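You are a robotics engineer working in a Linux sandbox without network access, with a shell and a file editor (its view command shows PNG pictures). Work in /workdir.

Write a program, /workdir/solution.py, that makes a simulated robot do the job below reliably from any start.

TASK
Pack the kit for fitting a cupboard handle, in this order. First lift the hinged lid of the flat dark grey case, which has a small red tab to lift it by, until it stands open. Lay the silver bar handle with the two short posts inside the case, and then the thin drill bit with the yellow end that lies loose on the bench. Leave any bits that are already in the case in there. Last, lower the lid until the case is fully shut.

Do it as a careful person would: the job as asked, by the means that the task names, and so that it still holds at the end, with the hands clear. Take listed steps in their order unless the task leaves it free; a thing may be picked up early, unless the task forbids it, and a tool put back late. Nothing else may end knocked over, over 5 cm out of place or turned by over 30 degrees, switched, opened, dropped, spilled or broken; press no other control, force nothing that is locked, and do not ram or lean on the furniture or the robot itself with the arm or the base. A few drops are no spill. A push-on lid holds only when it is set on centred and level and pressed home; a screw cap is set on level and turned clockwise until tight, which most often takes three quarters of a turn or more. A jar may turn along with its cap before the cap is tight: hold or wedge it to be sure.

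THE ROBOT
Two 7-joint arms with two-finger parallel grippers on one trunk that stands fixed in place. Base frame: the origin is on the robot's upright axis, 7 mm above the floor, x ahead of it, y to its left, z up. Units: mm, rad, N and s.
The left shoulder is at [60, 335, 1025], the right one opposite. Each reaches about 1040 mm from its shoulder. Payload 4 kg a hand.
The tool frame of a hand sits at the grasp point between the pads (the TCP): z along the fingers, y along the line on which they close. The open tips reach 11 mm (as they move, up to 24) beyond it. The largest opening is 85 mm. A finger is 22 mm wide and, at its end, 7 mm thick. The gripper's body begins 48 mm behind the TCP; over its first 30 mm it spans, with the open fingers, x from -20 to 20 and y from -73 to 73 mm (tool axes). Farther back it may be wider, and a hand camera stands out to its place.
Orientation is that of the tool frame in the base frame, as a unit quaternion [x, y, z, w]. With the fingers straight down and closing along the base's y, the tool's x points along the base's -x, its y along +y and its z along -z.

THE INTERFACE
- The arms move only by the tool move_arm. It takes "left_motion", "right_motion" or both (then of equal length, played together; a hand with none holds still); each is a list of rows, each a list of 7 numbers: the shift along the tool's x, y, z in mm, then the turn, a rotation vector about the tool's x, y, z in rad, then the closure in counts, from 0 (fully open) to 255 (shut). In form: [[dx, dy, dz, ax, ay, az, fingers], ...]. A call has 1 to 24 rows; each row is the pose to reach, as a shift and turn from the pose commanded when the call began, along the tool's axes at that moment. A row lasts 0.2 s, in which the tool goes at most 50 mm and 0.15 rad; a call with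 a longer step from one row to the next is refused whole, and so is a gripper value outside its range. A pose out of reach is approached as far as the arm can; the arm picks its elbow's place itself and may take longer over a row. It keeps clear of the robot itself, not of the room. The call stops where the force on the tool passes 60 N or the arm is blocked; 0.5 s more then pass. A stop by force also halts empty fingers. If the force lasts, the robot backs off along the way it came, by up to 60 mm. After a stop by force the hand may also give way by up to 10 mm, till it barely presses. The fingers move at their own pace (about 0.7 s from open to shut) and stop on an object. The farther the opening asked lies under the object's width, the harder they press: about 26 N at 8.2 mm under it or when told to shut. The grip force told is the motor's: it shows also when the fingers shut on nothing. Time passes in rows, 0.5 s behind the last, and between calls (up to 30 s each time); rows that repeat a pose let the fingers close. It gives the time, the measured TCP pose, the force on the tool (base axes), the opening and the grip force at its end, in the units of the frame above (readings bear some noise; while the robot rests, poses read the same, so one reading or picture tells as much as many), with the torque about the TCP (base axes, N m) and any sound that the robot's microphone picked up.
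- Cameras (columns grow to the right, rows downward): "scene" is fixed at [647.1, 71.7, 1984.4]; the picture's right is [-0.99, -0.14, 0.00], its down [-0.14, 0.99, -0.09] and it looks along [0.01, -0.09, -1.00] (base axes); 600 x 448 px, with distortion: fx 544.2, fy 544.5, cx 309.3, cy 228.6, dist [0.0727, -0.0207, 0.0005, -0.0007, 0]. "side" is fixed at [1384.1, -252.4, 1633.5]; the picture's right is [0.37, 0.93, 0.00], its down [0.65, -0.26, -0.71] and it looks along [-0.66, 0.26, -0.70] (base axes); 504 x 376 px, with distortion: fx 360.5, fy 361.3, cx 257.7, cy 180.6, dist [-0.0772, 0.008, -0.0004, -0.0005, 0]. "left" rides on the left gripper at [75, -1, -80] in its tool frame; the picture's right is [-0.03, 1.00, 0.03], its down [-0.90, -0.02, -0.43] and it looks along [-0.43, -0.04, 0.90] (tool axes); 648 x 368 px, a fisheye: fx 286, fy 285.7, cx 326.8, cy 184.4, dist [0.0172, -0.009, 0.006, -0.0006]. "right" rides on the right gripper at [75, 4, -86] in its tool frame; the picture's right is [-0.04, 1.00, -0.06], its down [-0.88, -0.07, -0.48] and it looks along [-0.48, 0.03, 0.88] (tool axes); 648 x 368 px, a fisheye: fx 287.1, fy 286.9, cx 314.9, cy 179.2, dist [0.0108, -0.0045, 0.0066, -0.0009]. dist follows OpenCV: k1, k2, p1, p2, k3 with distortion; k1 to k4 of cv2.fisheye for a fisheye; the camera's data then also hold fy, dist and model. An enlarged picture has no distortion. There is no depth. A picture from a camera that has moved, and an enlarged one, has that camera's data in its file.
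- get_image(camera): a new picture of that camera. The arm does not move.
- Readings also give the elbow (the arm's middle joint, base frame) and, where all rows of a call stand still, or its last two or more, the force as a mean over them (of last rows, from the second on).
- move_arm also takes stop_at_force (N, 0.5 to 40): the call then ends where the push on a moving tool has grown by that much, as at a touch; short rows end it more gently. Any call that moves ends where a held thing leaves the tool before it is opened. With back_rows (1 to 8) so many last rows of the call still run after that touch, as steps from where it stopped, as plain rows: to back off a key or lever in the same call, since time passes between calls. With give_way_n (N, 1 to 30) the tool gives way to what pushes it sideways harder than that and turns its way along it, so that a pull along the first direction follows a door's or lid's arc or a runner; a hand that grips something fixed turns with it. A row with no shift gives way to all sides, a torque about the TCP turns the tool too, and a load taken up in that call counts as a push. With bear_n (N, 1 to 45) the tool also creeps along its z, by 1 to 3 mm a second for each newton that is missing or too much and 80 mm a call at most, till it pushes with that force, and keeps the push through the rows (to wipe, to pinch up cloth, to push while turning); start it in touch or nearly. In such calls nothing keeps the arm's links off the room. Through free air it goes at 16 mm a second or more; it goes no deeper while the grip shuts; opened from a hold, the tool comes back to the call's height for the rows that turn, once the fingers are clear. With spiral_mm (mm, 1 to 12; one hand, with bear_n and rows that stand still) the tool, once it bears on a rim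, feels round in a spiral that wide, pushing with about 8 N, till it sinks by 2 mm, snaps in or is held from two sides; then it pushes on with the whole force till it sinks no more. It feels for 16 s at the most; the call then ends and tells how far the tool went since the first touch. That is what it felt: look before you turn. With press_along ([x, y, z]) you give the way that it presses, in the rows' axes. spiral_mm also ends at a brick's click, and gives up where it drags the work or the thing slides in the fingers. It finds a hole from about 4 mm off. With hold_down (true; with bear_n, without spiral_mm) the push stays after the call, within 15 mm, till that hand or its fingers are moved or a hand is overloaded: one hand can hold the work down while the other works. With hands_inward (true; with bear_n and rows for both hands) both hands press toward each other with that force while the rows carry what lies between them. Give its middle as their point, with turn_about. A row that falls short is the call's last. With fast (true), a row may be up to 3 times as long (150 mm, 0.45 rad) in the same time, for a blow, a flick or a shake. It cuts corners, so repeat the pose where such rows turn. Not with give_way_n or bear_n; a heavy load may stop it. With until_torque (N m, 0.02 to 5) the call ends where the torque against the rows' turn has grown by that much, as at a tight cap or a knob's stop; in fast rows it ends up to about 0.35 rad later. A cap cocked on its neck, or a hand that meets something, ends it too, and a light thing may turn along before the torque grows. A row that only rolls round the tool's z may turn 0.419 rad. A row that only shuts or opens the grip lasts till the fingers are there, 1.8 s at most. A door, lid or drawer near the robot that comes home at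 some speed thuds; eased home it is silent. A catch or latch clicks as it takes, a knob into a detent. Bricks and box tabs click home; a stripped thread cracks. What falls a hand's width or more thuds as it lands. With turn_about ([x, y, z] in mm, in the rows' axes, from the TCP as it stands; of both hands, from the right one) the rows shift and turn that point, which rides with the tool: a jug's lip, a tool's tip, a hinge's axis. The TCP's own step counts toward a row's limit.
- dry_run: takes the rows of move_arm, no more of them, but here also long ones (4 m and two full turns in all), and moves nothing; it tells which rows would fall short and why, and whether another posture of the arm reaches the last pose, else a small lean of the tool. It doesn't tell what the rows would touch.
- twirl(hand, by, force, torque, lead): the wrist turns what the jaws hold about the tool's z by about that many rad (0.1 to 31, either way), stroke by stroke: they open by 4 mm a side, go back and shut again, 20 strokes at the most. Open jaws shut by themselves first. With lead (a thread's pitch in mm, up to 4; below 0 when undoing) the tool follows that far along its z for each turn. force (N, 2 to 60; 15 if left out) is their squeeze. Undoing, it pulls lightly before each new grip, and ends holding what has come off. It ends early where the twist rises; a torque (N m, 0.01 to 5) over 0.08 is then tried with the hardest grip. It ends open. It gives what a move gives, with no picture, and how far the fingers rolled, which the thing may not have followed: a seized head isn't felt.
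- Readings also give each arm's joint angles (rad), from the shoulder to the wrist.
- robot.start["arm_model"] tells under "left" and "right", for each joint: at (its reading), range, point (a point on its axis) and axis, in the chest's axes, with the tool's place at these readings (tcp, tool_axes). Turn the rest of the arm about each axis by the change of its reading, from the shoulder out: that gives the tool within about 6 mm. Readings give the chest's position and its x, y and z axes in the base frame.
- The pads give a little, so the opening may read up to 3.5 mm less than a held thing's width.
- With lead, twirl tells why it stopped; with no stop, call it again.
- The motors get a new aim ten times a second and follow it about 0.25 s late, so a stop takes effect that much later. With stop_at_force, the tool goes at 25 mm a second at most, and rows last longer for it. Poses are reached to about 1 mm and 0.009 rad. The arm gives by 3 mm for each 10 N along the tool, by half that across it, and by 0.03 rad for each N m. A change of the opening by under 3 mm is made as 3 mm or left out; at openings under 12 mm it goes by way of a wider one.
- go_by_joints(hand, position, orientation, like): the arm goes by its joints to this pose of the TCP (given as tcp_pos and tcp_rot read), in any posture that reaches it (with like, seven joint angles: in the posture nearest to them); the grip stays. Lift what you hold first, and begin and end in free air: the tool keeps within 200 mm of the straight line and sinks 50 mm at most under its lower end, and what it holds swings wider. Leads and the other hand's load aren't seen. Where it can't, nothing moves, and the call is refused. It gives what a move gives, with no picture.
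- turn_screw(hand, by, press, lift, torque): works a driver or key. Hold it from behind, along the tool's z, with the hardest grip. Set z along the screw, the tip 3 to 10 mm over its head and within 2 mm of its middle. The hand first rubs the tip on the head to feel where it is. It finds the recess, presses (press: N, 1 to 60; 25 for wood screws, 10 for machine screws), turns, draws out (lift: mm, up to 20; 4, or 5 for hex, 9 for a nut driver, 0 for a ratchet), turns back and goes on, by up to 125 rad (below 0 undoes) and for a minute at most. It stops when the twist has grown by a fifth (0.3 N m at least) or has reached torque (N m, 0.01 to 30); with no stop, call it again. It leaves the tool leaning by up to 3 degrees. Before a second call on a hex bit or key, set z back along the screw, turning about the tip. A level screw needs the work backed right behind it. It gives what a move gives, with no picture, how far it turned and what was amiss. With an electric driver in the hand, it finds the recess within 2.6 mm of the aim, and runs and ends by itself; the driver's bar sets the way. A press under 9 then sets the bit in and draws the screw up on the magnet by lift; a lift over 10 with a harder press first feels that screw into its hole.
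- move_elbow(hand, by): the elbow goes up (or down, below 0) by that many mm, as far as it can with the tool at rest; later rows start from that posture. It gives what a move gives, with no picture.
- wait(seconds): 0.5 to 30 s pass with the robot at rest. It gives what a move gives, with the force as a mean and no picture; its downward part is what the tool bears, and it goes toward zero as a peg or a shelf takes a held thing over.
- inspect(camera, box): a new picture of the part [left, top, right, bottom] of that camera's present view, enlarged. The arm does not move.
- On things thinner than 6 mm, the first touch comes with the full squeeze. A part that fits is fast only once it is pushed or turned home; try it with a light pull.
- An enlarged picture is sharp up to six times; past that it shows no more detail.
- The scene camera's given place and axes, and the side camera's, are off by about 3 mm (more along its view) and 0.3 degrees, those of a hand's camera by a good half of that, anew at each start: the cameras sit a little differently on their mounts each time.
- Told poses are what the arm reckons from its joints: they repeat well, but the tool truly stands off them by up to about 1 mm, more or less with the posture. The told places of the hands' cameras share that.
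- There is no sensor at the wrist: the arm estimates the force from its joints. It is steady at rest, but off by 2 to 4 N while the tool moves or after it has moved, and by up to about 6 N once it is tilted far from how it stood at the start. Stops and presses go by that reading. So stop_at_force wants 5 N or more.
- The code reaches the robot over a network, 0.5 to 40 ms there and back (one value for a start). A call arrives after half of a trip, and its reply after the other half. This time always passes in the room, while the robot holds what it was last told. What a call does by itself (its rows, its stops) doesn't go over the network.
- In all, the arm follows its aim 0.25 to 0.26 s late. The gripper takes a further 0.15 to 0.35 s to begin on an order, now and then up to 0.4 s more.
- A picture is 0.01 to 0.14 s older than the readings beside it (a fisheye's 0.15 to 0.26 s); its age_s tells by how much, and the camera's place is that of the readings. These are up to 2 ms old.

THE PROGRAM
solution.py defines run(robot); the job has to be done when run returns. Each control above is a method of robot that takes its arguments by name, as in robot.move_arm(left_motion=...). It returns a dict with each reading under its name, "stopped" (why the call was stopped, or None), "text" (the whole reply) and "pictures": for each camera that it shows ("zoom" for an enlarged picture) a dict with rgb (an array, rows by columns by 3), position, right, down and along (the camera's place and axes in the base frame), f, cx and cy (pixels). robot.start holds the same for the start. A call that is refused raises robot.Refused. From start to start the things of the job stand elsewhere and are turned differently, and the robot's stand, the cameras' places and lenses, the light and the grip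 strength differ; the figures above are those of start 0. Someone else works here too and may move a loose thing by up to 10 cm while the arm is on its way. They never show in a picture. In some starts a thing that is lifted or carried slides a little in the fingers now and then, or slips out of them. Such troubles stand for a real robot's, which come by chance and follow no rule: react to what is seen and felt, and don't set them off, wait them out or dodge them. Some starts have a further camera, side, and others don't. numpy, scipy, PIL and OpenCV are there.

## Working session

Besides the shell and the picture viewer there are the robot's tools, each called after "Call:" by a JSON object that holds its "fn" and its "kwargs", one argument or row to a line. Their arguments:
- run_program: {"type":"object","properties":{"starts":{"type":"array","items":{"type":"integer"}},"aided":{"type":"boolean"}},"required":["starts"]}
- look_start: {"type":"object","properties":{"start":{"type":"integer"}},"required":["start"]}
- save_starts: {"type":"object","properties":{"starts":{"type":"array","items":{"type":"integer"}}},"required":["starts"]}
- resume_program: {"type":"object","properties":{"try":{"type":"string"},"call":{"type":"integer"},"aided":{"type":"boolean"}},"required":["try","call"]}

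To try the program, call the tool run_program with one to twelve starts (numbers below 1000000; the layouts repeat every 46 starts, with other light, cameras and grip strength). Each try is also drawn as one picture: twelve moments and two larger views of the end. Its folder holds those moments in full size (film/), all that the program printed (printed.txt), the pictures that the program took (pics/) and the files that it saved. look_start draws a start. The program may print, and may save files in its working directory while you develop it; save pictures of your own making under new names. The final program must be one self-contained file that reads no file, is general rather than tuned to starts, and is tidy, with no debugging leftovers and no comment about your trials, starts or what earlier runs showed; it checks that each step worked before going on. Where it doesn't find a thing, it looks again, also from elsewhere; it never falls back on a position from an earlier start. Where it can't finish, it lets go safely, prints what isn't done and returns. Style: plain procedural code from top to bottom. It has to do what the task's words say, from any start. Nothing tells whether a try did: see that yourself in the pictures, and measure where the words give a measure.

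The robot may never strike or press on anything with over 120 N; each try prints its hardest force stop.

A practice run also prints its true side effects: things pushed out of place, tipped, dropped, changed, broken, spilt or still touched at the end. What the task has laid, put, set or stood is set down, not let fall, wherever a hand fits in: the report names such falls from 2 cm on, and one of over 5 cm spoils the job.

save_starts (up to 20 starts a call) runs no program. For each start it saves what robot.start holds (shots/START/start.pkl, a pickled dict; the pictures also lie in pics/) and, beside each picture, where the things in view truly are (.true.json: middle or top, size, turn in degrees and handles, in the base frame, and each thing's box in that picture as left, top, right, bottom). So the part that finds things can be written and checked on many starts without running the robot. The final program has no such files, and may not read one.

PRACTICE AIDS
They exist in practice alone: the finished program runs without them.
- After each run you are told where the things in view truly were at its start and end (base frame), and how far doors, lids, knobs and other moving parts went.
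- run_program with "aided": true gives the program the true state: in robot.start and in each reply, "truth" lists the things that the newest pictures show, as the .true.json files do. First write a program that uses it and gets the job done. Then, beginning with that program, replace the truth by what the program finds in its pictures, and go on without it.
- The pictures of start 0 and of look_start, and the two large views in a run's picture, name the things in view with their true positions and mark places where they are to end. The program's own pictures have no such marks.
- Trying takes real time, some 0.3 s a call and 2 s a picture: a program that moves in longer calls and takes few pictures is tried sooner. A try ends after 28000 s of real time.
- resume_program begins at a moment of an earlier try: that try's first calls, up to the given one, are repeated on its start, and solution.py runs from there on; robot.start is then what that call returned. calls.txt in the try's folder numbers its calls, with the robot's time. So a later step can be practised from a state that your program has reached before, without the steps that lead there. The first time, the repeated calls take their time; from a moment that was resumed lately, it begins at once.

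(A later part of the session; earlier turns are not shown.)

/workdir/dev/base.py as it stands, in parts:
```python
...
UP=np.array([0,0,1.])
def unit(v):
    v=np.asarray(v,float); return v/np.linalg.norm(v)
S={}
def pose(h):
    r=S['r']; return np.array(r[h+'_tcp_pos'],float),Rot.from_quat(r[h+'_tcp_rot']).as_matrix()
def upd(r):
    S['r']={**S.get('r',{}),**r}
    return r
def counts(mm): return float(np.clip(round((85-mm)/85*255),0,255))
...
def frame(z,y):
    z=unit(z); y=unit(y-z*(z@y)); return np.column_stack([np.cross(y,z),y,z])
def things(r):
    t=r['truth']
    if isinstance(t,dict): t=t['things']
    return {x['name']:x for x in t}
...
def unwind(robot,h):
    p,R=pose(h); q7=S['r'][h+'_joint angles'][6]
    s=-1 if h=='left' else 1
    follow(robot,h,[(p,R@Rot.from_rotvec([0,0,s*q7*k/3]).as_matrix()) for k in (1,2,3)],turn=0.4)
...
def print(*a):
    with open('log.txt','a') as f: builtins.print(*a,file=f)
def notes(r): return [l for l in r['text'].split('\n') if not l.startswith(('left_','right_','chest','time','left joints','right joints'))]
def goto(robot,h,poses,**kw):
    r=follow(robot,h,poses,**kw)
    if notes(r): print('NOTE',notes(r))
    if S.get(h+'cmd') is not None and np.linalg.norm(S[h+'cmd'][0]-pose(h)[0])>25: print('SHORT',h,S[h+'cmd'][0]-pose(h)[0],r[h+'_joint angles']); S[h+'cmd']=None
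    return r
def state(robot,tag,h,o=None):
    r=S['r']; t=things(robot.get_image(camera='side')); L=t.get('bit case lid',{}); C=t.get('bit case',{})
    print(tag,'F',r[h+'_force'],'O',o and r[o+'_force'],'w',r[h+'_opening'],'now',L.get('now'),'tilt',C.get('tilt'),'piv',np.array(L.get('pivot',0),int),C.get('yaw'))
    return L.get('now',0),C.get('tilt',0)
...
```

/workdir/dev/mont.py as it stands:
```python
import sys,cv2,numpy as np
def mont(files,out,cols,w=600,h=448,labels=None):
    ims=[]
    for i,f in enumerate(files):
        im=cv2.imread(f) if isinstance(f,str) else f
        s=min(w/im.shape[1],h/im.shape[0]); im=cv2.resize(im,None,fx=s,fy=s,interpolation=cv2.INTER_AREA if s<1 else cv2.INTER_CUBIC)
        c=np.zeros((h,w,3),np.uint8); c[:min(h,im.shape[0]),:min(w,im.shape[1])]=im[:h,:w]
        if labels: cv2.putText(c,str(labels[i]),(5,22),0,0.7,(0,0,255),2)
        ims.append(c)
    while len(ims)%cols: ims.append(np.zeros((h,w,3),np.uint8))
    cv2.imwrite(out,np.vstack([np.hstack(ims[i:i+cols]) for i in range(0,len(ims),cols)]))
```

Call:
{"fn": "run_program", "kwargs": {
  "starts": [90,136,182,63,109,155,39,85],
  "aided": true
}}

```text
start 90: the program ran to its end; ended at 49 s after 42 calls; force stops 0; side effects: bit case is still touched; bit case lid is still touched; picture: runs/010_start90/film.png
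truly, at the start (base frame, mm): bit case lid middle [592.0, 285.0, 891.0], turned to -0.0 degrees (shut 0.0, open 100.0); bar handle middle [781.0, -37.0, 857.0], turned 178.0 degrees; bit case top [592.0, 286.0, 855.0], turned 8.0 degrees; drill bit middle [599.0, -98.0, 859.0], turned -8.0 degrees; bit case middle [592.0, 286.0, 869.0], turned 8.0 degrees
truly, at the end (base frame, mm): bit case lid middle [593.0, 296.0, 899.0], turned to 5.9 degrees (shut 0.0, open 100.0); bar handle middle [781.0, -37.0, 857.0], turned 178.0 degrees; bit case top [592.0, 297.0, 855.0], turned 9.0 degrees; drill bit middle [599.0, -98.0, 859.0], turned -8.0 degrees; bit case middle [592.0, 297.0, 869.0], turned 9.0 degrees
truly, parts that move: bit case lid turns from 0 (shut) to 100 (open) degrees: -0 at the start, -0 to 5.9 on the way, 5.9 at the end

start 136: the program ran to its end; ended at 53 s after 48 calls; force stops 0; side effects: bit case is still touched; bit case lid is still touched; picture: runs/010_start136/film.png
truly, at the start (base frame, mm): bit case lid middle [592.0, 285.0, 891.0], turned to -0.0 degrees (shut 0.0, open 100.0); bar handle middle [781.0, -37.0, 857.0], turned 178.0 degrees; bit case top [592.0, 286.0, 855.0], turned 8.0 degrees; drill bit middle [599.0, -98.0, 859.0], turned -8.0 degrees; bit case middle [592.0, 286.0, 869.0], turned 8.0 degrees
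truly, at the end (base frame, mm): bit case lid middle [591.0, 299.0, 900.0], turned to 0.1 degrees (shut 0.0, open 100.0); bar handle middle [781.0, -37.0, 857.0], turned 178.0 degrees; bit case top [591.0, 296.0, 864.0], turned 9.0 degrees; drill bit middle [599.0, -98.0, 859.0], turned -8.0 degrees; bit case middle [591.0, 298.0, 878.0], turned 9.0 degrees
truly, parts that move: bit case lid turns from 0 (shut) to 100 (open) degrees: -0 at the start, -0 to 0.2 on the way, 0.1 at the end

start 182: the program ran to its end; ended at 42 s after 33 calls; force stops 0; side effects: bit case is still touched; bit case lid is still touched; picture: runs/010_start182/film.png
truly, at the start (base frame, mm): bit case lid middle [592.0, 285.0, 891.0], turned to -0.0 degrees (shut 0.0, open 100.0); bar handle middle [781.0, -37.0, 857.0], turned 178.0 degrees; bit case top [592.0, 286.0, 855.0], turned 8.0 degrees; drill bit middle [599.0, -98.0, 859.0], turned -8.0 degrees; bit case middle [592.0, 286.0, 869.0], turned 8.0 degrees
truly, at the end (base frame, mm): bit case lid middle [593.0, 296.0, 894.0], turned to 2.4 degrees (shut 0.0, open 100.0); bar handle middle [781.0, -37.0, 857.0], turned 178.0 degrees; bit case top [592.0, 297.0, 855.0], turned 9.0 degrees; drill bit middle [599.0, -98.0, 859.0], turned -8.0 degrees; bit case middle [592.0, 297.0, 869.0], turned 9.0 degrees
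truly, parts that move: bit case lid turns from 0 (shut) to 100 (open) degrees: -0 at the start, -0 to 2.4 on the way, 2.4 at the end

start 63: the program ran to its end; ended at 42 s after 36 calls; force stops 0; side effects: bit case is still touched; bit case lid is still touched; picture: runs/010_start63/film.png
truly, at the start (base frame, mm): bit case lid middle [619.0, 82.0, 881.0], turned to -0.0 degrees (shut 0.0, open 100.0); bar handle middle [700.0, -238.0, 847.0], turned 36.0 degrees; bit case top [620.0, 83.0, 845.0], turned -14.0 degrees; drill bit middle [526.0, -178.0, 849.0], turned 82.0 degrees; bit case middle [620.0, 83.0, 859.0], turned -14.0 degrees
truly, at the end (base frame, mm): bit case lid middle [625.0, 94.0, 886.0], turned to 3.7 degrees (shut 0.0, open 100.0); bar handle middle [700.0, -238.0, 847.0], turned 36.0 degrees; bit case top [625.0, 96.0, 845.0], turned -14.0 degrees; drill bit middle [526.0, -178.0, 849.0], turned 82.0 degrees; bit case middle [625.0, 96.0, 859.0], turned -14.0 degrees; try square middle [875.0, 386.0, 847.0], turned 22.0 degrees
truly, parts that move: bit case lid turns from 0 (shut) to 100 (open) degrees: -0 at the start, -0 to 3.7 on the way, 3.7 at the end

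start 109: the program ran to its end; ended at 54 s after 48 calls; force stops 0; side effects: bit case is still touched; bit case lid is still touched; picture: runs/010_start109/film.png
truly, at the start (base frame, mm): bit case lid middle [619.0, 82.0, 881.0], turned to -0.0 degrees (shut 0.0, open 100.0); bar handle middle [700.0, -238.0, 847.0], turned 36.0 degrees; bit case top [620.0, 84.0, 845.0], turned -14.0 degrees; drill bit middle [526.0, -178.0, 849.0], turned 82.0 degrees; bit case middle [620.0, 84.0, 859.0], turned -14.0 degrees
truly, at the end (base frame, mm): bit case lid middle [622.0, 95.0, 894.0], turned to 8.6 degrees (shut 0.0, open 100.0); bar handle middle [700.0, -238.0, 847.0], turned 36.0 degrees; bit case top [623.0, 95.0, 846.0], turned -13.0 degrees; drill bit middle [526.0, -178.0, 849.0], turned 82.0 degrees; bit case middle [623.0, 96.0, 860.0], turned -13.0 degrees; try square middle [875.0, 386.0, 847.0], turned 22.0 degrees
truly, parts that move: bit case lid turns from 0 (shut) to 100 (open) degrees: -0 at the start, -0 to 8.6 on the way, 8.6 at the end

start 155: the program ran to its end; ended at 42 s after 34 calls; force stops 0; side effects: bit case is still touched; bit case lid is still touched; picture: runs/010_start155/film.png
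truly, at the start (base frame, mm): bit case lid middle [619.0, 82.0, 881.0], turned to -0.0 degrees (shut 0.0, open 100.0); bar handle middle [700.0, -238.0, 847.0], turned 36.0 degrees; bit case top [620.0, 84.0, 845.0], turned -14.0 degrees; drill bit middle [526.0, -178.0, 849.0], turned 82.0 degrees
truly, at the end (base frame, mm): bit case lid middle [624.0, 95.0, 885.0], turned to 2.8 degrees (shut 0.0, open 100.0); bar handle middle [700.0, -238.0, 847.0], turned 36.0 degrees; drill bit middle [526.0, -178.0, 849.0], turned 82.0 degrees; bit case middle [624.0, 97.0, 859.0], turned -14.0 degrees; try square middle [875.0, 386.0, 847.0], turned 22.0 degrees
truly, parts that move: bit case lid turns from 0 (shut) to 100 (open) degrees: -0 at the start, -0 to 2.8 on the way, 2.8 at the end

start 39: the program ran to its end; ended at 54 s after 48 calls; force stops 0; side effects: bit case is still touched; bit case lid is still touched; picture: runs/010_start39/film.png
truly, at the start (base frame, mm): bit case lid middle [540.0, 408.0, 890.0], turned to -0.0 degrees (shut 0.0, open 100.0); bar handle middle [770.0, 84.0, 856.0], turned -87.0 degrees; bit case top [540.0, 410.0, 854.0], turned -16.0 degrees; drill bit middle [565.0, -158.0, 858.0], turned 4.0 degrees; bit case middle [540.0, 410.0, 868.0], turned -16.0 degrees
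truly, at the end (base frame, mm): bit case lid middle [544.0, 422.0, 904.0], turned to 9.4 degrees (shut 0.0, open 100.0); bar handle middle [770.0, 84.0, 856.0], turned -87.0 degrees; bit case top [545.0, 424.0, 855.0], turned -15.0 degrees; drill bit middle [565.0, -158.0, 858.0], turned 4.0 degrees; bit case middle [545.0, 424.0, 869.0], turned -15.0 degrees; try square middle [826.0, 542.0, 856.0], turned -27.0 degrees
truly, parts that move: bit case lid turns from 0 (shut) to 100 (open) degrees: -0 at the start, -0 to 9.4 on the way, 9.4 at the end

start 85: the program ran to its end; ended at 57 s after 48 calls; force stops 0; side effects: the hand isn't clear of bit case lid; picture: runs/010_start85/film.png
truly, at the start (base frame, mm): bit case lid middle [540.0, 408.0, 890.0], turned to -0.0 degrees (shut 0.0, open 100.0); bar handle middle [770.0, 84.0, 856.0], turned -87.0 degrees; bit case top [540.0, 410.0, 854.0], turned -16.0 degrees; drill bit middle [565.0, -158.0, 858.0], turned 4.0 degrees; bit case middle [540.0, 410.0, 868.0], turned -16.0 degrees
truly, at the end (base frame, mm): bit case lid middle [543.0, 433.0, 890.0], turned to -0.0 degrees (shut 0.0, open 100.0); bar handle middle [770.0, 84.0, 856.0], turned -87.0 degrees; bit case top [543.0, 435.0, 854.0], turned -16.0 degrees; drill bit middle [565.0, -158.0, 858.0], turned 4.0 degrees; bit case middle [543.0, 435.0, 868.0], turned -16.0 degrees; try square middle [826.0, 542.0, 856.0], turned -27.0 degrees
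truly, parts that move: bit case lid turns from 0 (shut) to 100 (open) degrees: -0 at the start, -0 to 0.1 on the way, -0 at the end
```

```bash
cd /workdir/runs && for d in 010*; do echo == $d; cut -c1-250 $d/log.txt | sed 's/F \[.*now/now/; s/piv.*//' | tr '\n' '|'; echo; done
```

```text
== 010_start109
grip 23.1|drag 1.1 (Fz -0.4)|tip -3.9|tipped now 0.0 tilt 1 |P 17.0 A [14.8 14.8 15.1 16.3 15.7  2.2] B [ 5.1  5.1  5.7  6.2  6.  -5.5]|end now 8.6 tilt 1 |
== 010_start136
grip 40.6|drag 2.4 (Fz 0.2)|tip -3.9|tipped now 0.0 tilt 1 |P 16.5 A [13.9 14.2 13.9 13.5 15.4 15.3] B [4.9 5.8 6.9 5.6 6.6 5.9]|end now 0.1 tilt 7 |
== 010_start155
grip 31.1|drag 2.1 (Fz 0.2)|tip -4.3|tipped now 0.1 tilt 1 |P 15.0 A [5.5 5.3 7.  8.1 2.6] B [-0.9 -0.1 -0.9 -0.3 -0.9]|end now 2.8 tilt 0 |
== 010_start182
grip 42.5|drag 2.6 (Fz 0.5)|tip -4.6|tipped now 0.1 tilt 1 |P 14.2 A [ 3.7  6.   5.4 -0. ] B [-0.1  0.2 -0.2  0.1]|end now 2.4 tilt 0 |
== 010_start39
grip 21.3|drag 0.9 (Fz -0.3)|tip -4.2|tipped now 0.1 tilt 1 |P 21.6 A [4.9 4.8 3.4 3.8 4.5 4.1] B [-0.3 -0.4 -0.2 -0.3 -0.3 -0.4]|end now 9.4 tilt 1 |
== 010_start63
grip 24.3|drag 1.9 (Fz 1.2)|tip -1.7|tipped now 0.0 tilt 1 |P 16.5 A [ 6.4  7.4 10.3  9.9 11.8  0.6] B [-0.1  0.1  0.6  0.2  0.7 -2. ]|end now 3.7 tilt 0 |
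== 010_start85
grip 23.6|drag 2.7 (Fz 0.4)|tip -1.5|tipped now 0.0 tilt 1 |STOPPED stopped in row 1 (left hand): the held thing left the tool; the commanded pose is now the measured one|NOTE ['stopped in row 1 (left hand): the held thing left the tool; the commanded pose is now the measured one']|P 22.5 A [11.7 11.9 11.8 12.  11.7 -2.5] B [ 4.1  4.   4.2  4.9  4.7 -3.9]|end now -0.0 tilt 0 |
== 010_start90
grip 32.5|drag 1.2 (Fz 1.3)|tip -3.7|tipped now 0.0 tilt 1 |P 19.5 A [12.3 13.1 13.5 12.8 12.9  3.4] B [ 2.8  3.3  3.2  3.4  3.8 -2.4]|end now 5.9 tilt 0 |
```

```bash
cd /workdir && cat > dev/e7.py <<'E'
def run(robot):
    S.clear(); upd(robot.start)
    T=things(robot.start)
    L=T['bit case lid']; piv=np.array(L['pivot']); tab=np.array(L['handles'][0])
    f=unit((tab-piv)*[1,1,0]); ax=np.cross(f,UP)
    h,o=('left','right')
    F=lambda k:np.array(S['r'][k+'_force'])
    for k,s in (('left',1),('right',-1)):
        p,R=pose(k); goto(robot,k,[(np.array([450,300*s,1150.]),R)]); unwind(robot,k)
    t=np.radians(0)
    G=frame(-UP*np.cos(t)-f*np.sin(t),ax)
    if G[:,0]@f>0: G=frame(G[:,2],-ax)
    g=tab+f*3-G[:,2]*8
    goto(robot,h,[(g-G[:,2]*100,G),(g-G[:,2]*30,G)],grip=counts(70))
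    goto(robot,h,[(g,G)],step=10)
    r=goto(robot,h,[(g,G)],grip=255); print('grip',r[h+'_finger_force'])
    e=np.radians(28)
    H=frame(-UP*np.sin(e)-f*np.cos(e),ax)
    if H[2,0]<0: H=frame(H[:,2],-ax)
    wall=tab-f*10-UP*17
    c=wall-H[:,2]*24-H[:,0]*11
    goto(robot,o,[(c+UP*70+f*80,H),(c+f*30,H)],grip=255); goto(robot,o,[(c+f*4,H)],step=10); B0=F(o)
    def st(tag):
        t=things(robot.get_image(camera=h)); L=t['bit case lid']; d=np.array(L['handles'][0])-pose(h)[0]; d2=np.array(L['handles'][0])-pose(o)[0]
        print(tag,'A f %.1f z %.1f | B f %.1f z %.1f | tab-A f %.1f z %.1f | tab-B f %.1f z %.1f | now %s tabz %.0f w %.1f G %.1f'%(F(h)@f,F(h)[2],F(o)@f,F(o)[2],d@f,d[2],d2@f,d2[2],L['now'],L['handles'][0][2]-tab[2],S['r'][h+'_opening'],S['r'][h+'_finger_force']))
        return L['now']
    st('0'); robot.get_image(camera='side'); robot.get_image(camera=o)
    goto(robot,o,[(c-f*12,H)],step=4,hold=2); st('P')
    for d in (8,16,24,32):
        goto(robot,h,[(g+UP*d,G)],step=4,hold=2)
        if st('up%d'%d)>2: break
    goto(robot,h,[(g,G)],step=4,hold=2)
    for d in range(20,75,7):
        r=goto(robot,o,[(c-f*d,H)],step=4,hold=2); st('in%d'%d)
        if r['stopped'] or r[h+'_opening']<40: break
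E
cat dev/base.py dev/e7.py > solution.py
```

```text
(no output)
```

Call:
{"fn": "run_program", "kwargs": {
  "starts": [85,136,109],
  "aided": true
}}

```text
start 85: the program ran to its end; ended at 43 s after 37 calls; force stops 1, the hardest at 62 N; side effects: bit case lid is still touched; picture: runs/011_start85/film.png
truly, at the start (base frame, mm): bit case lid middle [540.0, 408.0, 890.0], turned to -0.0 degrees (shut 0.0, open 100.0); bar handle middle [770.0, 84.0, 856.0], turned -87.0 degrees; bit case top [540.0, 410.0, 854.0], turned -16.0 degrees; drill bit middle [565.0, -158.0, 858.0], turned 4.0 degrees; bit case middle [540.0, 410.0, 868.0], turned -16.0 degrees
truly, at the end (base frame, mm): bit case lid middle [550.0, 442.0, 893.0], turned to 2.5 degrees (shut 0.0, open 100.0); bar handle middle [770.0, 84.0, 856.0], turned -87.0 degrees; bit case top [550.0, 444.0, 854.0], turned -14.0 degrees; drill bit middle [565.0, -158.0, 858.0], turned 4.0 degrees; bit case middle [550.0, 444.0, 868.0], turned -14.0 degrees; try square middle [826.0, 542.0, 856.0], turned -27.0 degrees
truly, parts that move: bit case lid turns from 0 (shut) to 100 (open) degrees: -0 at the start, -0 to 7.9 on the way, 2.5 at the end

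start 136: the program ran to its end; ended at 44 s after 39 calls; force stops 0; side effects: bit case was pushed out of place; bit case is still touched; bit case lid is still touched; picture: runs/011_start136/film.png
truly, at the start (base frame, mm): bit case lid middle [592.0, 285.0, 891.0], turned to -0.0 degrees (shut 0.0, open 100.0); bar handle middle [781.0, -37.0, 857.0], turned 178.0 degrees; bit case top [592.0, 286.0, 855.0], turned 8.0 degrees; drill bit middle [599.0, -98.0, 859.0], turned -8.0 degrees; bit case middle [592.0, 286.0, 869.0], turned 8.0 degrees
truly, at the end (base frame, mm): bit case lid middle [584.0, 344.0, 893.0], turned to 0.1 degrees (shut 0.0, open 100.0); bar handle middle [781.0, -37.0, 857.0], turned 178.0 degrees; bit case top [584.0, 345.0, 857.0], turned 9.0 degrees; drill bit middle [599.0, -98.0, 859.0], turned -8.0 degrees; bit case middle [584.0, 345.0, 871.0], turned 9.0 degrees; try square middle [828.0, 616.0, 856.0], turned -10.0 degrees
truly, parts that move: bit case lid turns from 0 (shut) to 100 (open) degrees: -0 at the start, -0 to 0.1 on the way, 0.1 at the end

start 109: the program ran to its end; ended at 43 s after 39 calls; force stops 0; side effects: bit case was pushed out of place; bit case is still touched; bit case lid is still touched; picture: runs/011_start109/film.png
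truly, at the start (base frame, mm): bit case lid middle [619.0, 82.0, 881.0], turned to -0.0 degrees (shut 0.0, open 100.0); bar handle middle [700.0, -238.0, 847.0], turned 36.0 degrees; bit case top [620.0, 84.0, 845.0], turned -14.0 degrees; drill bit middle [526.0, -178.0, 849.0], turned 82.0 degrees; bit case middle [620.0, 84.0, 859.0], turned -14.0 degrees
truly, at the end (base frame, mm): bit case lid middle [633.0, 145.0, 883.0], turned to 0.0 degrees (shut 0.0, open 100.0); bar handle middle [700.0, -238.0, 847.0], turned 36.0 degrees; bit case top [633.0, 146.0, 847.0], turned -12.0 degrees; drill bit middle [526.0, -178.0, 849.0], turned 82.0 degrees; bit case middle [633.0, 146.0, 861.0], turned -12.0 degrees; try square middle [875.0, 386.0, 847.0], turned 22.0 degrees
truly, parts that move: bit case lid turns from 0 (shut) to 100 (open) degrees: -0 at the start, -0 to 0.1 on the way, 0 at the end
```

```bash
cd /workdir/runs && for d in 011*; do echo == $d; cut -c1-250 $d/log.txt; done
```

```text
== 011_start109
grip 22.5
0 A f 1.4 z 0.0 | B f 3.8 z 0.4 | tab-A f -3.1 z -7.9 | tab-B f -21.9 z 15.1 | now 0.0 tabz 0 w 49.6 G 22.5
P A f -7.5 z -0.8 | B f 12.5 z 4.2 | tab-A f -2.6 z -7.7 | tab-B f -16.6 z 13.7 | now -0.0 tabz 0 w 49.6 G 22.5
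up8 A f -7.8 z -10.0 | B f 12.6 z 6.8 | tab-A f -2.6 z -8.4 | tab-B f -16.7 z 13.0 | now 0.0 tabz 1 w 49.6 G 23.4
up16 A f -10.8 z -12.0 | B f 12.4 z 7.2 | tab-A f -2.4 z -7.9 | tab-B f -17.3 z 19.0 | now 0.0 tabz 8 w 49.6 G 23.1
up24 A f -7.9 z -9.0 | B f 10.7 z 5.5 | tab-A f -3.8 z -8.0 | tab-B f -17.5 z 31.2 | now 0.1 tabz 17 w 49.6 G 22.9
up32 A f -8.2 z -11.6 | B f 11.5 z 7.0 | tab-A f -3.7 z -8.9 | tab-B f -19.0 z 34.8 | now 0.1 tabz 22 w 49.6 G 22.4
in20 A f -9.2 z 6.2 | B f 15.9 z 0.4 | tab-A f -3.4 z -8.9 | tab-B f -15.4 z 24.4 | now 0.0 tabz 5 w 50.0 G 23.2
in27 A f -15.3 z 5.6 | B f 21.7 z 1.1 | tab-A f -4.0 z -9.7 | tab-B f -15.3 z 23.7 | now 0.0 tabz 4 w 50.0 G 22.7
in34 A f -17.9 z 6.9 | B f 27.3 z 0.7 | tab-A f -3.5 z -9.3 | tab-B f -14.9 z 23.8 | now 0.0 tabz 4 w 50.0 G 23.0
in41 A f -23.2 z 4.0 | B f 33.4 z 0.8 | tab-A f -3.8 z -9.4 | tab-B f -14.8 z 24.0 | now 0.0 tabz 4 w 50.0 G 23.0
in48 A f -28.1 z 5.6 | B f 38.4 z 0.4 | tab-A f -3.2 z -9.1 | tab-B f -14.2 z 23.8 | now 0.0 tabz 4 w 50.0 G 23.0
SHORT right [-1.41760248 25.83820426  4.55489399] [0.204, 0.932, 0.105, 1.744, -1.747, 1.065, 2.606]
in55 A f -34.3 z 4.6 | B f 43.0 z 0.9 | tab-A f -3.5 z -9.2 | tab-B f -14.4 z 24.0 | now 0.0 tabz 4 w 49.6 G 22.7
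in62 A f -40.5 z 8.5 | B f 43.5 z -9.7 | tab-A f -4.0 z -8.8 | tab-B f -14.5 z 24.7 | now 0.0 tabz 5 w 50.0 G 22.5
in69 A f -42.6 z 5.6 | B f 45.5 z -7.6 | tab-A f -4.8 z -8.8 | tab-B f -15.2 z 24.9 | now 0.0 tabz 5 w 49.6 G 22.7
== 011_start136
grip 40.1
0 A f -0.7 z 1.3 | B f 2.2 z 2.2 | tab-A f -3.1 z -8.1 | tab-B f -21.5 z 13.8 | now 0.0 tabz 0 w 49.5 G 40.2
P A f -9.4 z 1.3 | B f 10.3 z 4.6 | tab-A f -3.1 z -8.0 | tab-B f -16.7 z 12.5 | now 0.0 tabz 0 w 49.5 G 40.8
up8 A f -10.1 z -6.7 | B f 10.9 z 7.7 | tab-A f -3.0 z -8.2 | tab-B f -17.4 z 12.9 | now 0.0 tabz 3 w 49.5 G 40.8
up16 A f -10.4 z -11.5 | B f 12.4 z 9.4 | tab-A f -3.2 z -8.5 | tab-B f -17.8 z 17.5 | now 0.0 tabz 9 w 49.5 G 40.4
up24 A f -7.5 z -9.3 | B f 9.5 z 6.2 | tab-A f -3.6 z -8.2 | tab-B f -17.5 z 29.6 | now 0.1 tabz 18 w 49.5 G 40.5
up32 A f -9.0 z -14.8 | B f 10.1 z 8.9 | tab-A f -3.9 z -8.1 | tab-B f -18.5 z 32.5 | now 0.1 tabz 23 w 49.5 G 39.8
in20 A f -12.1 z 4.1 | B f 14.0 z -2.7 | tab-A f -4.1 z -8.5 | tab-B f -15.3 z 23.9 | now 0.0 tabz 4 w 49.9 G 40.9
in27 A f -12.6 z 7.7 | B f 18.1 z 2.4 | tab-A f -3.8 z -9.1 | tab-B f -14.6 z 23.1 | now 0.0 tabz 3 w 49.9 G 40.3
in34 A f -18.3 z 4.6 | B f 23.1 z 1.5 | tab-A f -3.8 z -8.9 | tab-B f -14.9 z 23.1 | now 0.0 tabz 3 w 49.9 G 40.8
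in41 A f -23.1 z 4.7 | B f 27.9 z 2.1 | tab-A f -3.5 z -8.9 | tab-B f -14.1 z 23.2 | now 0.0 tabz 3 w 49.9 G 40.4
SHORT right [-12.47780772  23.91220479   4.95489399] [0.539, 1.182, 0.314, 1.035, -1.585, 1.262, 2.096]
in48 A f -26.3 z 5.0 | B f 32.2 z 1.8 | tab-A f -3.3 z -8.8 | tab-B f -14.2 z 23.4 | now 0.0 tabz 3 w 49.9 G 40.3
in55 A f -38.1 z 4.3 | B f 42.6 z -3.1 | tab-A f -3.7 z -9.1 | tab-B f -14.1 z 23.4 | now 0.0 tabz 3 w 49.5 G 40.2
in62 A f -41.3 z 3.8 | B f 42.7 z -1.5 | tab-A f -3.7 z -9.0 | tab-B f -14.2 z 23.6 | now 0.0 tabz 3 w 49.5 G 40.1
in69 A f -42.8 z 2.2 | B f 46.8 z -4.4 | tab-A f -4.3 z -9.2 | tab-B f -14.4 z 23.7 | now 0.1 tabz 3 w 49.5 G 40.9
== 011_start85
grip 23.6
0 A f -2.4 z 0.7 | B f 4.0 z 4.4 | tab-A f -3.6 z -7.5 | tab-B f -22.6 z 14.3 | now 0.0 tabz 0 w 49.5 G 23.6
P A f -11.3 z 0.5 | B f 13.8 z 8.4 | tab-A f -3.5 z -7.3 | tab-B f -15.9 z 11.8 | now 0.0 tabz 0 w 49.5 G 23.5
up8 A f -12.1 z -10.5 | B f 13.1 z 11.8 | tab-A f -3.6 z -7.9 | tab-B f -16.2 z 11.3 | now 0.0 tabz 3 w 49.5 G 24.5
up16 A f -13.4 z -12.9 | B f 13.3 z 13.8 | tab-A f -4.0 z -7.3 | tab-B f -16.5 z 17.0 | now 0.0 tabz 10 w 49.5 G 23.8
up24 A f -7.8 z 0.0 | B f 7.8 z 6.9 | tab-A f -5.4 z -7.2 | tab-B f -15.4 z 39.1 | now 7.9 tabz 24 w 49.5 G 24.2
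in20 A f -12.9 z 15.4 | B f 19.9 z 4.2 | tab-A f -5.7 z -8.2 | tab-B f -14.7 z 26.6 | now 2.4 tabz 7 w 49.5 G 23.5
in27 A f -18.4 z 13.6 | B f 23.3 z 4.7 | tab-A f -5.6 z -8.1 | tab-B f -14.6 z 26.4 | now 2.3 tabz 7 w 49.5 G 23.4
in34 A f -26.5 z 11.9 | B f 31.6 z 5.0 | tab-A f -6.6 z -7.8 | tab-B f -14.5 z 26.8 | now 2.3 tabz 7 w 49.5 G 23.3
in41 A f -30.4 z 10.2 | B f 36.1 z 5.2 | tab-A f -7.5 z -7.6 | tab-B f -14.1 z 26.8 | now 2.4 tabz 7 w 49.5 G 23.6
in48 A f -36.1 z 11.4 | B f 38.6 z 6.4 | tab-A f -8.5 z -7.7 | tab-B f -13.9 z 26.8 | now 2.4 tabz 7 w 49.5 G 24.1
in55 A f -39.3 z 11.6 | B f 45.0 z 10.3 | tab-A f -9.4 z -7.8 | tab-B f -14.5 z 26.6 | now 2.5 tabz 7 w 49.5 G 23.4
SHORT right [ 0.26582004 28.83812653  4.35489399] [1.082, 1.068, 0.518, 1.457, -2.304, 0.841, 2.232]
in62 A f -43.4 z 12.0 | B f 51.8 z 16.4 | tab-A f -9.7 z -7.6 | tab-B f -14.3 z 26.8 | now 2.5 tabz 7 w 49.5 G 23.8
STOPPED stopped in row 3 (right hand): the force on the tool passed its limit at 62 N (the readings are from after the stop) (hand on the other arm); the commanded pose is now the measured one
NOTE ['stops so far: 1, the hardest at 62 N', 'stopped in row 3 (right hand): the force on the tool passed its limit at 62 N (the readings are from after the stop) (hand on the other arm); the commanded pose is now the measured one']
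in69 A f -0.5 z 4.5 | B f 2.5 z 3.2 | tab-A f -13.3 z -6.6 | tab-B f -15.8 z 27.8 | now 2.5 tabz 8 w 49.5 G 23.4
```

```bash
cd /workdir && cat >> dev/base.py <<'E'
def zoom(robot,cam,p,w):
    sc=robot.get_image(camera=cam)['pictures'][cam]; H,W=sc['rgb'].shape[:2]
    d=np.array(p)-sc['position']; u=sc['cx']+sc['f']*(d@sc['right'])/(d@sc['along']); v=sc['cy']+sc['f']*(d@sc['down'])/(d@sc['along'])
    w=w*sc['f']/(d@sc['along'])
    return robot.inspect(camera=cam,box=[int(max(0,u-w)),int(max(0,v-w*.75)),int(min(W,u+w)),int(min(H,v+w*.75))])
E
cat > dev/e8.py <<'E'
def run(robot):
    S.clear(); upd(robot.start)
    T=things(robot.start)
    L=T['bit case lid']; piv=np.array(L['pivot']); tab=np.array(L['handles'][0])
    f=unit((tab-piv)*[1,1,0]); ax=np.cross(f,UP)
    h,o=('left','right')
    F=lambda k:np.array(S['r'][k+'_force'])
    for k,s in (('left',1),('right',-1)):
        R=frame(-UP,np.array([0,-1.,0])); like=[0,.3,0,1.2,0,1.6,0]
        r=upd(robot.go_by_joints(hand=k,position=[480,280*s,1150],orientation=[float(x) for x in Rot.from_matrix(R).as_quat()],like=like)); print(notes(r),r['time_s'],r[k+'_tcp_pos'],r[k+'_joint angles'])
    print(robot.dry_run(left_motion=[[300,0,0,0,0,0,0],[600,0,0,0,0,0,0]]))
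    print(robot.dry_run(left_motion=[[30,0,0,0,0,0,0]]))
    t=np.radians(-25)
    G=frame(-UP*np.cos(t)-f*np.sin(t),ax)
    if G[:,0]@f>0: G=frame(G[:,2],-ax)
    g=tab+f*1-G[:,2]*10
    goto(robot,h,[(g-G[:,2]*100,G),(g-G[:,2]*30,G)],grip=counts(70))
    goto(robot,h,[(g,G)],step=10)
    r=goto(robot,h,[(g,G)],grip=255); print('grip',r[h+'_finger_force'])
    e=np.radians(28)
    H=frame(-UP*np.sin(e)-f*np.cos(e),ax)
    if H[2,0]<0: H=frame(H[:,2],-ax)
    wall=tab-f*10-UP*15
    c=wall-H[:,2]*24-H[:,0]*11
    goto(robot,o,[(c+UP*70+f*80,H),(c+f*30,H)],grip=255); goto(robot,o,[(c+f*4,H)],step=10)
    zoom(robot,'side',tab+UP*80+f*60,260); zoom(robot,'scene',tab+UP*80+f*60,260)
    goto(robot,o,[(c-f*28,H)],step=4); state(robot,'P',h,o)
    r=goto(robot,h,[(g+UP*24,G)],step=2); state(robot,'up',h,o); print(r.keys())
    goto(robot,o,[(c+f*30,H)],step=5); goto(robot,o,[(c+f*130+UP*150,H)])
    def arc(a0,a1):
        ps=[]
        for a in np.linspace(a0,a1,max(2,int(abs(a1-a0)/4)))[1:]:
            Q=Rot.from_rotvec(ax*np.radians(a)).as_matrix(); ps.append((piv+Q@(tab+f*2-piv)+(g-tab-f*2),G))
        return goto(robot,h,ps)
    goto(robot,h,[S[h+'cmd']],grip=counts(46))
    arc(8,40); state(robot,'40',h)
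    goto(robot,h,[S[h+'cmd']],grip=counts(60)); state(robot,'let go',h); r=upd(robot.wait(seconds=5)); now,_=state(robot,'waited',h); print(notes(r))
    arc(40,now); goto(robot,h,[S[h+'cmd']],grip=counts(46))
    arc(now,99); goto(robot,h,[S[h+'cmd']],grip=counts(70)); state(robot,'open',h)
    p,R=S[h+'cmd']; goto(robot,h,[(p-f*100+UP*100,R)])
    zoom(robot,'scene',tab-f*90,200)
    r=robot.get_image(camera=o); print([(x['name'],x.get('centre'),x.get('size'),x.get('yaw'),x.get('tilt')) for x in r['truth'] if x['name']=='drill bit'])
    goto(robot,h,[(p+UP*50,R),(p,R)]); goto(robot,h,[S[h+'cmd']],grip=counts(46))
    arc(99,4); state(robot,'4',h); arc(4,1);  state(robot,'1',h); goto(robot,h,[S[h+'cmd']],grip=counts(70)); state(robot,'let go',h)
    p,R=S[h+'cmd']; goto(robot,h,[(p+UP*50,R)]); goto(robot,h,[(p+UP*50-f*30,R)],grip=255)
    r=goto(robot,h,[(p+UP*10-f*30,R)],stop_at_force=6,step=3); state(robot,'touch',h); print(pose(h)[0]-tab,r['stopped'])
    p,R=pose(h)
    for d in (2,4,6,8,10):
        goto(robot,h,[(p-UP*d,R)]); state(robot,'press',h)
    goto(robot,h,[(p+UP*100,R)]); state(robot,'end',h)
E
cat dev/base.py dev/e8.py > solution.py
```

```text
(no output)
```

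Call:
{"fn": "run_program", "kwargs": {
  "starts": [136,109],
  "aided": true
}}

```text
start 136: the program crashed; ended at 52 s after 29 calls; force stops 0; side effects: the hand isn't clear of bit case lid; picture: runs/012_start136/film.png
truly, at the start (base frame, mm): bit case lid middle [592.0, 285.0, 891.0], turned to -0.0 degrees (shut 0.0, open 100.0); bar handle middle [781.0, -37.0, 857.0], turned 178.0 degrees; bit case top [592.0, 286.0, 855.0], turned 8.0 degrees; drill bit middle [599.0, -98.0, 859.0], turned -8.0 degrees; bit case middle [592.0, 286.0, 869.0], turned 8.0 degrees
truly, at the end (base frame, mm): bit case lid middle [599.0, 289.0, 891.0], turned to -0.0 degrees (shut 0.0, open 100.0); bar handle middle [781.0, -37.0, 857.0], turned 178.0 degrees; bit case top [598.0, 291.0, 855.0], turned 9.0 degrees; drill bit middle [599.0, -98.0, 859.0], turned -8.0 degrees; bit case middle [598.0, 291.0, 869.0], turned 9.0 degrees
truly, parts that move: bit case lid turns from 0 (shut) to 100 (open) degrees: -0 at the start, -0 to -0 on the way, -0 at the end
Traceback (most recent call last):
  File "solution.py", line 109, in run
    arc(now,99); goto(robot,h,[S[h+'cmd']],grip=counts(70)); state(robot,'open',h)
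                 ~~~~^^^^^^^^^^^^^^^^^^^^^^^^^^^^^^^^^^^^^^
  File "solution.py", line 57, in goto
    r=follow(robot,h,poses,**kw)
  File "solution.py", line 18, in follow
    for q,Q in poses:
        ^^^
TypeError: cannot unpack non-iterable NoneType object

start 109: the program crashed; ended at 40 s after 19 calls; force stops 0; side effects: the hand isn't clear of bit case lid; picture: runs/012_start109/film.png
truly, at the start (base frame, mm): bit case lid middle [619.0, 82.0, 881.0], turned to -0.0 degrees (shut 0.0, open 100.0); bar handle middle [700.0, -238.0, 847.0], turned 36.0 degrees; bit case top [620.0, 84.0, 845.0], turned -14.0 degrees; drill bit middle [526.0, -178.0, 849.0], turned 82.0 degrees; bit case middle [620.0, 84.0, 859.0], turned -14.0 degrees
truly, at the end (base frame, mm): bit case lid middle [640.0, 99.0, 881.0], turned to -0.0 degrees (shut 0.0, open 100.0); bar handle middle [700.0, -238.0, 847.0], turned 36.0 degrees; bit case top [640.0, 100.0, 845.0], turned -13.0 degrees; drill bit middle [526.0, -178.0, 849.0], turned 82.0 degrees; bit case middle [640.0, 100.0, 859.0], turned -13.0 degrees; try square middle [875.0, 386.0, 847.0], turned 22.0 degrees
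truly, parts that move: bit case lid turns from 0 (shut) to 100 (open) degrees: -0 at the start, -0 to -0 on the way, -0 at the end
Traceback (most recent call last):
  File "solution.py", line 105, in run
    goto(robot,h,[S[h+'cmd']],grip=counts(46))
    ~~~~^^^^^^^^^^^^^^^^^^^^^^^^^^^^^^^^^^^^^^
  File "solution.py", line 57, in goto
    r=follow(robot,h,poses,**kw)
  File "solution.py", line 18, in follow
    for q,Q in poses:
        ^^^
TypeError: cannot unpack non-iterable NoneType object
```

```bash
cd /workdir/runs && for d in 012*; do echo == $d; cut -c1-520 $d/log.txt | grep -v dict_keys; done; grep -h dict_keys 012*136/log.txt; cd ../dev; python3 -c "
from mont import mont
import glob
fs=sorted(glob.glob('../runs/012*/pics/*zoom.png'))
mont(fs,'m0.png',3,labels=[f[-13:] for f in fs])
"
```

```text
== 012_start109
[] 8.2 [480.2, 279.9, 1150.0] [0.113, 0.264, 0.0, 1.215, -0.003, 1.662, -0.11]
[] 16.6 [480.4, -280.4, 1149.2] [0.129, 0.265, 0.021, 1.216, -0.007, 1.66, -0.11]
{'stopped': None, 'text': 'left hand would fall short: row 1, 2 (row 1: joint 6 at its end (1 is at the shoulder); short by 136.0 mm and 0.0 rad; no clear posture reaches the last pose from here)', 'left hand would fall short': 'row 1, 2 (row 1: joint 6 at its end (1 is at the shoulder); short by 136.0 mm and 0.0 rad; no clear posture reaches the last pose from here)', 'truth': [{'name': 'bit case lid', 'centre': [619.0, 82.0, 881.0], 'handles': [[597.0, -6.0, 881.0]], 'moves': 'turns', 'axis': [-0.97, 0.25, 0.0], 
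{'stopped': None, 'text': 'every row is in reach', 'every row is in reach': '', 'truth': [{'name': 'bit case lid', 'centre': [619.0, 82.0, 881.0], 'handles': [[597.0, -6.0, 881.0]], 'moves': 'turns', 'axis': [-0.97, 0.25, 0.0], 'pivot': [640.0, 162.0, 885.0], 'now': -0.0, 'shut_open': [0.0, 100.0]}, {'name': 'bar handle', 'centre': [700.0, -238.0, 847.0], 'size': [165.0, 37.0, 13.0], 'yaw': 36.0, 'tilt': 0, 'foot_top_z': [841.0, 854.0]}, {'name': 'bit case', 'top': [620.0, 84.0, 845.0], 'size': [244.0, 144.0], 'yaw
grip 18.7
P F [-4.0, 14.4, 28.0] O [-3.5, -20.6, 4.6] w 18.5 now -0.0 tilt 0 piv [661 170 885] -13.0
STOPPED stopped in row 9 (left hand): the held thing left the tool; the commanded pose is now the measured one
NOTE ['stopped in row 9 (left hand): the held thing left the tool; the commanded pose is now the measured one']
up F [-0.2, -1.6, -1.3] O [-1.7, -1.2, -0.1] w 0.0 now -0.0 tilt 0 piv [659 179 885] -13.0
== 012_start136
[] 9.0 [479.7, 280.0, 1149.8] [0.113, 0.262, 0.0, 1.218, -0.002, 1.66, -0.117]
[] 17.1 [480.3, -279.9, 1150.4] [0.124, 0.265, 0.016, 1.213, -0.007, 1.665, -0.11]
{'stopped': None, 'text': 'left hand would fall short: row 1, 2 (row 1: joint 6 at its end (1 is at the shoulder); short by 136.0 mm and 0.0 rad; no clear posture reaches the last pose from here)', 'left hand would fall short': 'row 1, 2 (row 1: joint 6 at its end (1 is at the shoulder); short by 136.0 mm and 0.0 rad; no clear posture reaches the last pose from here)', 'truth': [{'name': 'bit case lid', 'centre': [592.0, 285.0, 891.0], 'handles': [[605.0, 195.0, 891.0]], 'moves': 'turns', 'axis': [-0.99, -0.15, 0.0
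{'stopped': None, 'text': 'every row is in reach', 'every row is in reach': '', 'truth': [{'name': 'bit case lid', 'centre': [592.0, 285.0, 891.0], 'handles': [[605.0, 195.0, 891.0]], 'moves': 'turns', 'axis': [-0.99, -0.15, 0.0], 'pivot': [580.0, 366.0, 895.0], 'now': -0.0, 'shut_open': [0.0, 100.0]}, {'name': 'bar handle', 'centre': [781.0, -37.0, 857.0], 'size': [175.0, 39.0, 12.0], 'yaw': 178.0, 'tilt': 0, 'foot_top_z': [851.0, 863.0]}, {'name': 'bit case', 'top': [592.0, 286.0, 855.0], 'size': [244.0, 144.0], 
STOPPED stopped in row 1 (left hand): the held thing left the tool; the commanded pose is now the measured one
NOTE ['stopped in row 1 (left hand): the held thing left the tool; the commanded pose is now the measured one']
grip 32.6
STOPPED stopped in row 4 (left hand): the held thing left the tool; the commanded pose is now the measured one
NOTE ['stopped in row 4 (left hand): the held thing left the tool; the commanded pose is now the measured one']
P F [-0.4, -1.0, 1.4] O [-1.8, -1.3, 2.5] w 0.0 now -0.0 tilt 0 piv [589 371 895] 9.0
up F [-1.0, -0.8, -1.0] O [-1.8, -0.6, 2.9] w 0.0 now -0.0 tilt 0 piv [589 371 895] 9.0
40 F [-1.4, -1.8, -1.7] O None w 45.6 now -0.0 tilt 0 piv [589 371 895] 9.0
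let go F [-1.1, -1.1, -0.9] O None w 60.8 now -0.0 tilt 0 piv [589 371 895] 9.0
waited F [-1.1, -1.1, -0.9] O None w 60.8 now -0.0 tilt 0 piv [589 371 895] 9.0
[]
STOPPED stopped in row 2 (left hand): the held thing left the tool; the commanded pose is now the measured one
NOTE ['stopped in row 2 (left hand): the held thing left the tool; the commanded pose is now the measured one']
dict_keys(['stopped', 'text', 'time_s', 'left_tcp_pos', 'left_tcp_rot', 'left_force', 'left_ft_torque', 'left_opening', 'left_finger_force', 'left_joint angles', 'left_elbow', 'right_tcp_pos', 'right_tcp_rot', 'right_force', 'right_ft_torque', 'right_opening', 'right_finger_force', 'right_joint angles', 'right_elbow', "left joints allow a turn about the tool's z of", 'chest position', 'chest axes', 'truth', 'pictures'])
```

View /workdir/dev/m0.png

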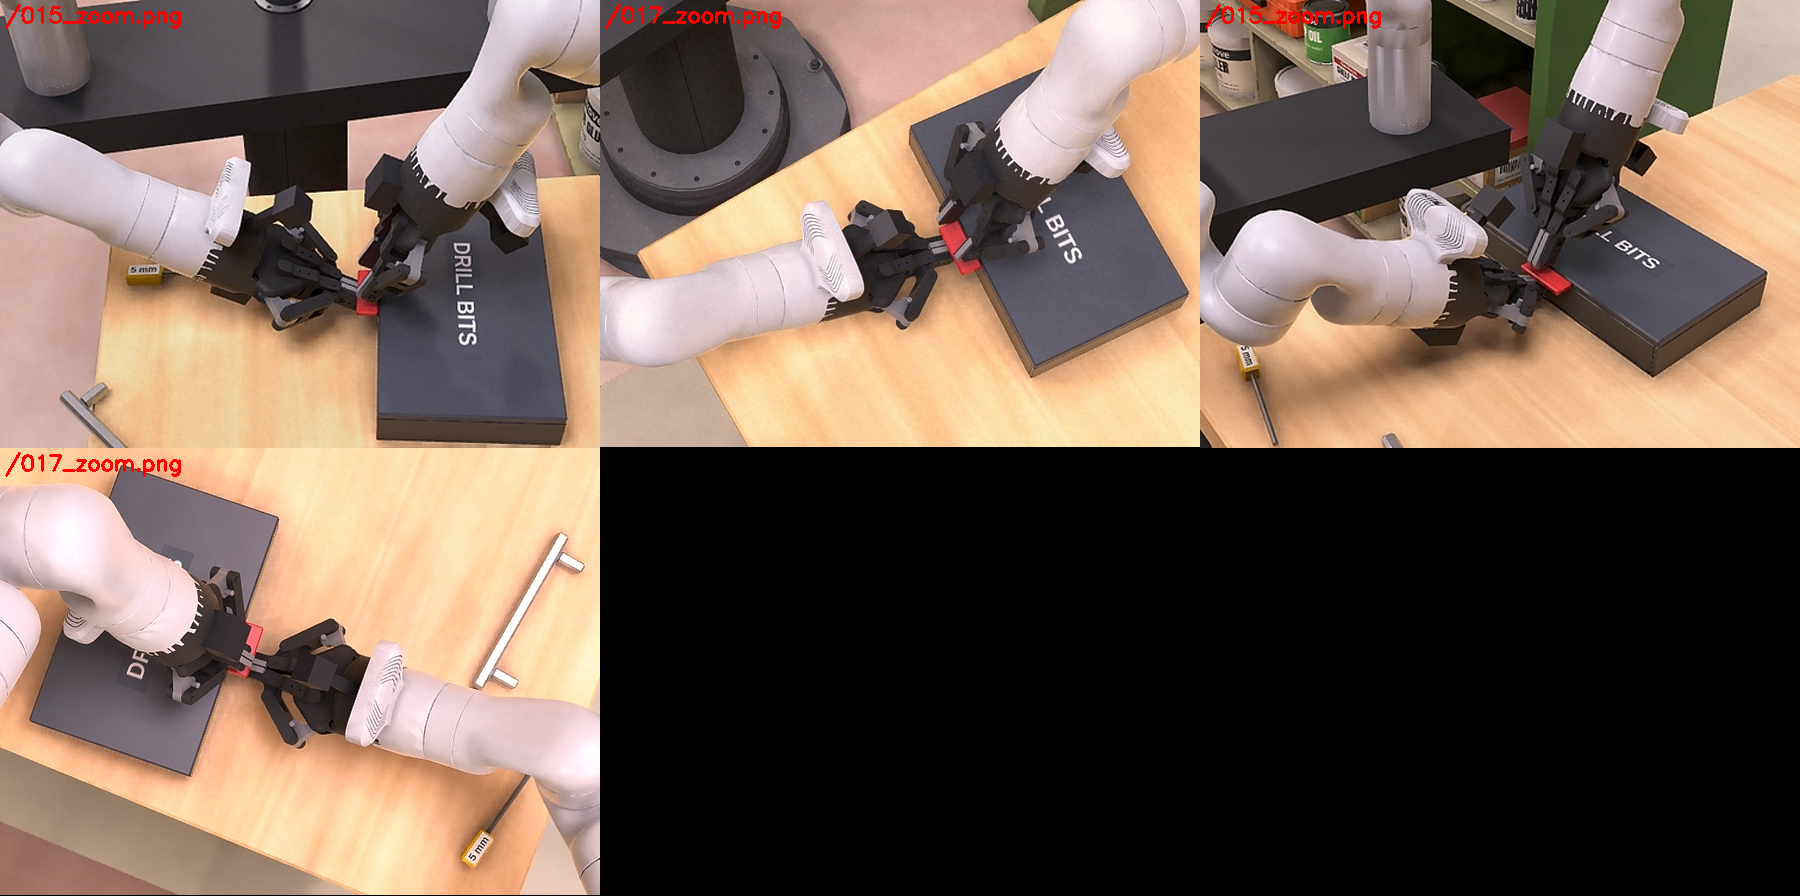

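```bash
cd /workdir && python3 - <<'E'
s=open('dev/e8.py').read()
s=s.replace("g=tab+f*1-G[:,2]*10","n=f*np.cos(t)-UP*np.sin(t); corner=tab-f*10+UP*4; g=corner+n*13.5+G[:,2]*((tab+f*10-UP*4-corner)@G[:,2]+3-21)")
s=s.replace("    print(robot.dry_run(left_motion=[[300,0,0,0,0,0,0],[600,0,0,0,0,0,0]]))\n    print(robot.dry_run(left_motion=[[30,0,0,0,0,0,0]]))\n","""    out=[]
    for y,w in ((UP,0),(np.array([0.6,-0.8,0]),0),(np.array([0.6,-0.8,0]),50)):
        R=frame(np.array([0.8,0.6,0]),y); p=np.array([800,100,1050.]); goto(robot,o,[(p,R)],grip=counts(w))
        out.append((pose(o),zoom(robot,'scene',p-R[:,2]*130,250)['pictures']['zoom']))
    pickle.dump(out,open('hand.pkl','wb'))
    goto(robot,o,[(np.array([600,0,1000.]),frame(np.array([0.3,0.6,-0.6]),np.array([1.,-0.5,0])))])
""")
s=s.replace("; print(r.keys())","")
open('dev/e8.py','w').write(s)
E
cat dev/base.py dev/e8.py > solution.py
```

```text
(no output)
```

Call:
{"fn": "run_program", "kwargs": {
  "starts": [136,109],
  "aided": true
}}

```text
start 136: the program ran to its end; ended at 95 s after 67 calls; force stops 0; side effects: none; picture: runs/013_start136/film.png
truly, at the start (base frame, mm): bit case lid middle [592.0, 285.0, 891.0], turned to -0.0 degrees (shut 0.0, open 100.0); bar handle middle [781.0, -37.0, 857.0], turned 178.0 degrees; bit case top [592.0, 286.0, 855.0], turned 8.0 degrees; drill bit middle [599.0, -98.0, 859.0], turned -8.0 degrees; bit case middle [592.0, 286.0, 869.0], turned 8.0 degrees
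truly, at the end (base frame, mm): bit case lid middle [598.0, 250.0, 891.0], turned to -0.0 degrees (shut 0.0, open 100.0); bar handle middle [781.0, -37.0, 857.0], turned 178.0 degrees; bit case top [598.0, 252.0, 855.0], turned 8.0 degrees; drill bit middle [599.0, -98.0, 859.0], turned -8.0 degrees; bit case middle [598.0, 252.0, 869.0], turned 8.0 degrees
truly, parts that move: bit case lid turns from 0 (shut) to 100 (open) degrees: -0 at the start, -0 to 0.2 on the way, -0 at the end

start 109: the program ran to its end; ended at 93 s after 67 calls; force stops 0; side effects: none; picture: runs/013_start109/film.png
truly, at the start (base frame, mm): bit case lid middle [619.0, 82.0, 881.0], turned to -0.0 degrees (shut 0.0, open 100.0); bar handle middle [700.0, -238.0, 847.0], turned 36.0 degrees; bit case top [620.0, 84.0, 845.0], turned -14.0 degrees; drill bit middle [526.0, -178.0, 849.0], turned 82.0 degrees; bit case middle [620.0, 84.0, 859.0], turned -14.0 degrees
truly, at the end (base frame, mm): bit case lid middle [617.0, 64.0, 881.0], turned to -0.0 degrees (shut 0.0, open 100.0); bar handle middle [700.0, -238.0, 847.0], turned 36.0 degrees; bit case top [617.0, 65.0, 845.0], turned -14.0 degrees; drill bit middle [526.0, -178.0, 849.0], turned 82.0 degrees; bit case middle [617.0, 65.0, 859.0], turned -14.0 degrees; try square middle [875.0, 386.0, 847.0], turned 22.0 degrees
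truly, parts that move: bit case lid turns from 0 (shut) to 100 (open) degrees: -0 at the start, -0 to 0.1 on the way, -0 at the end
```

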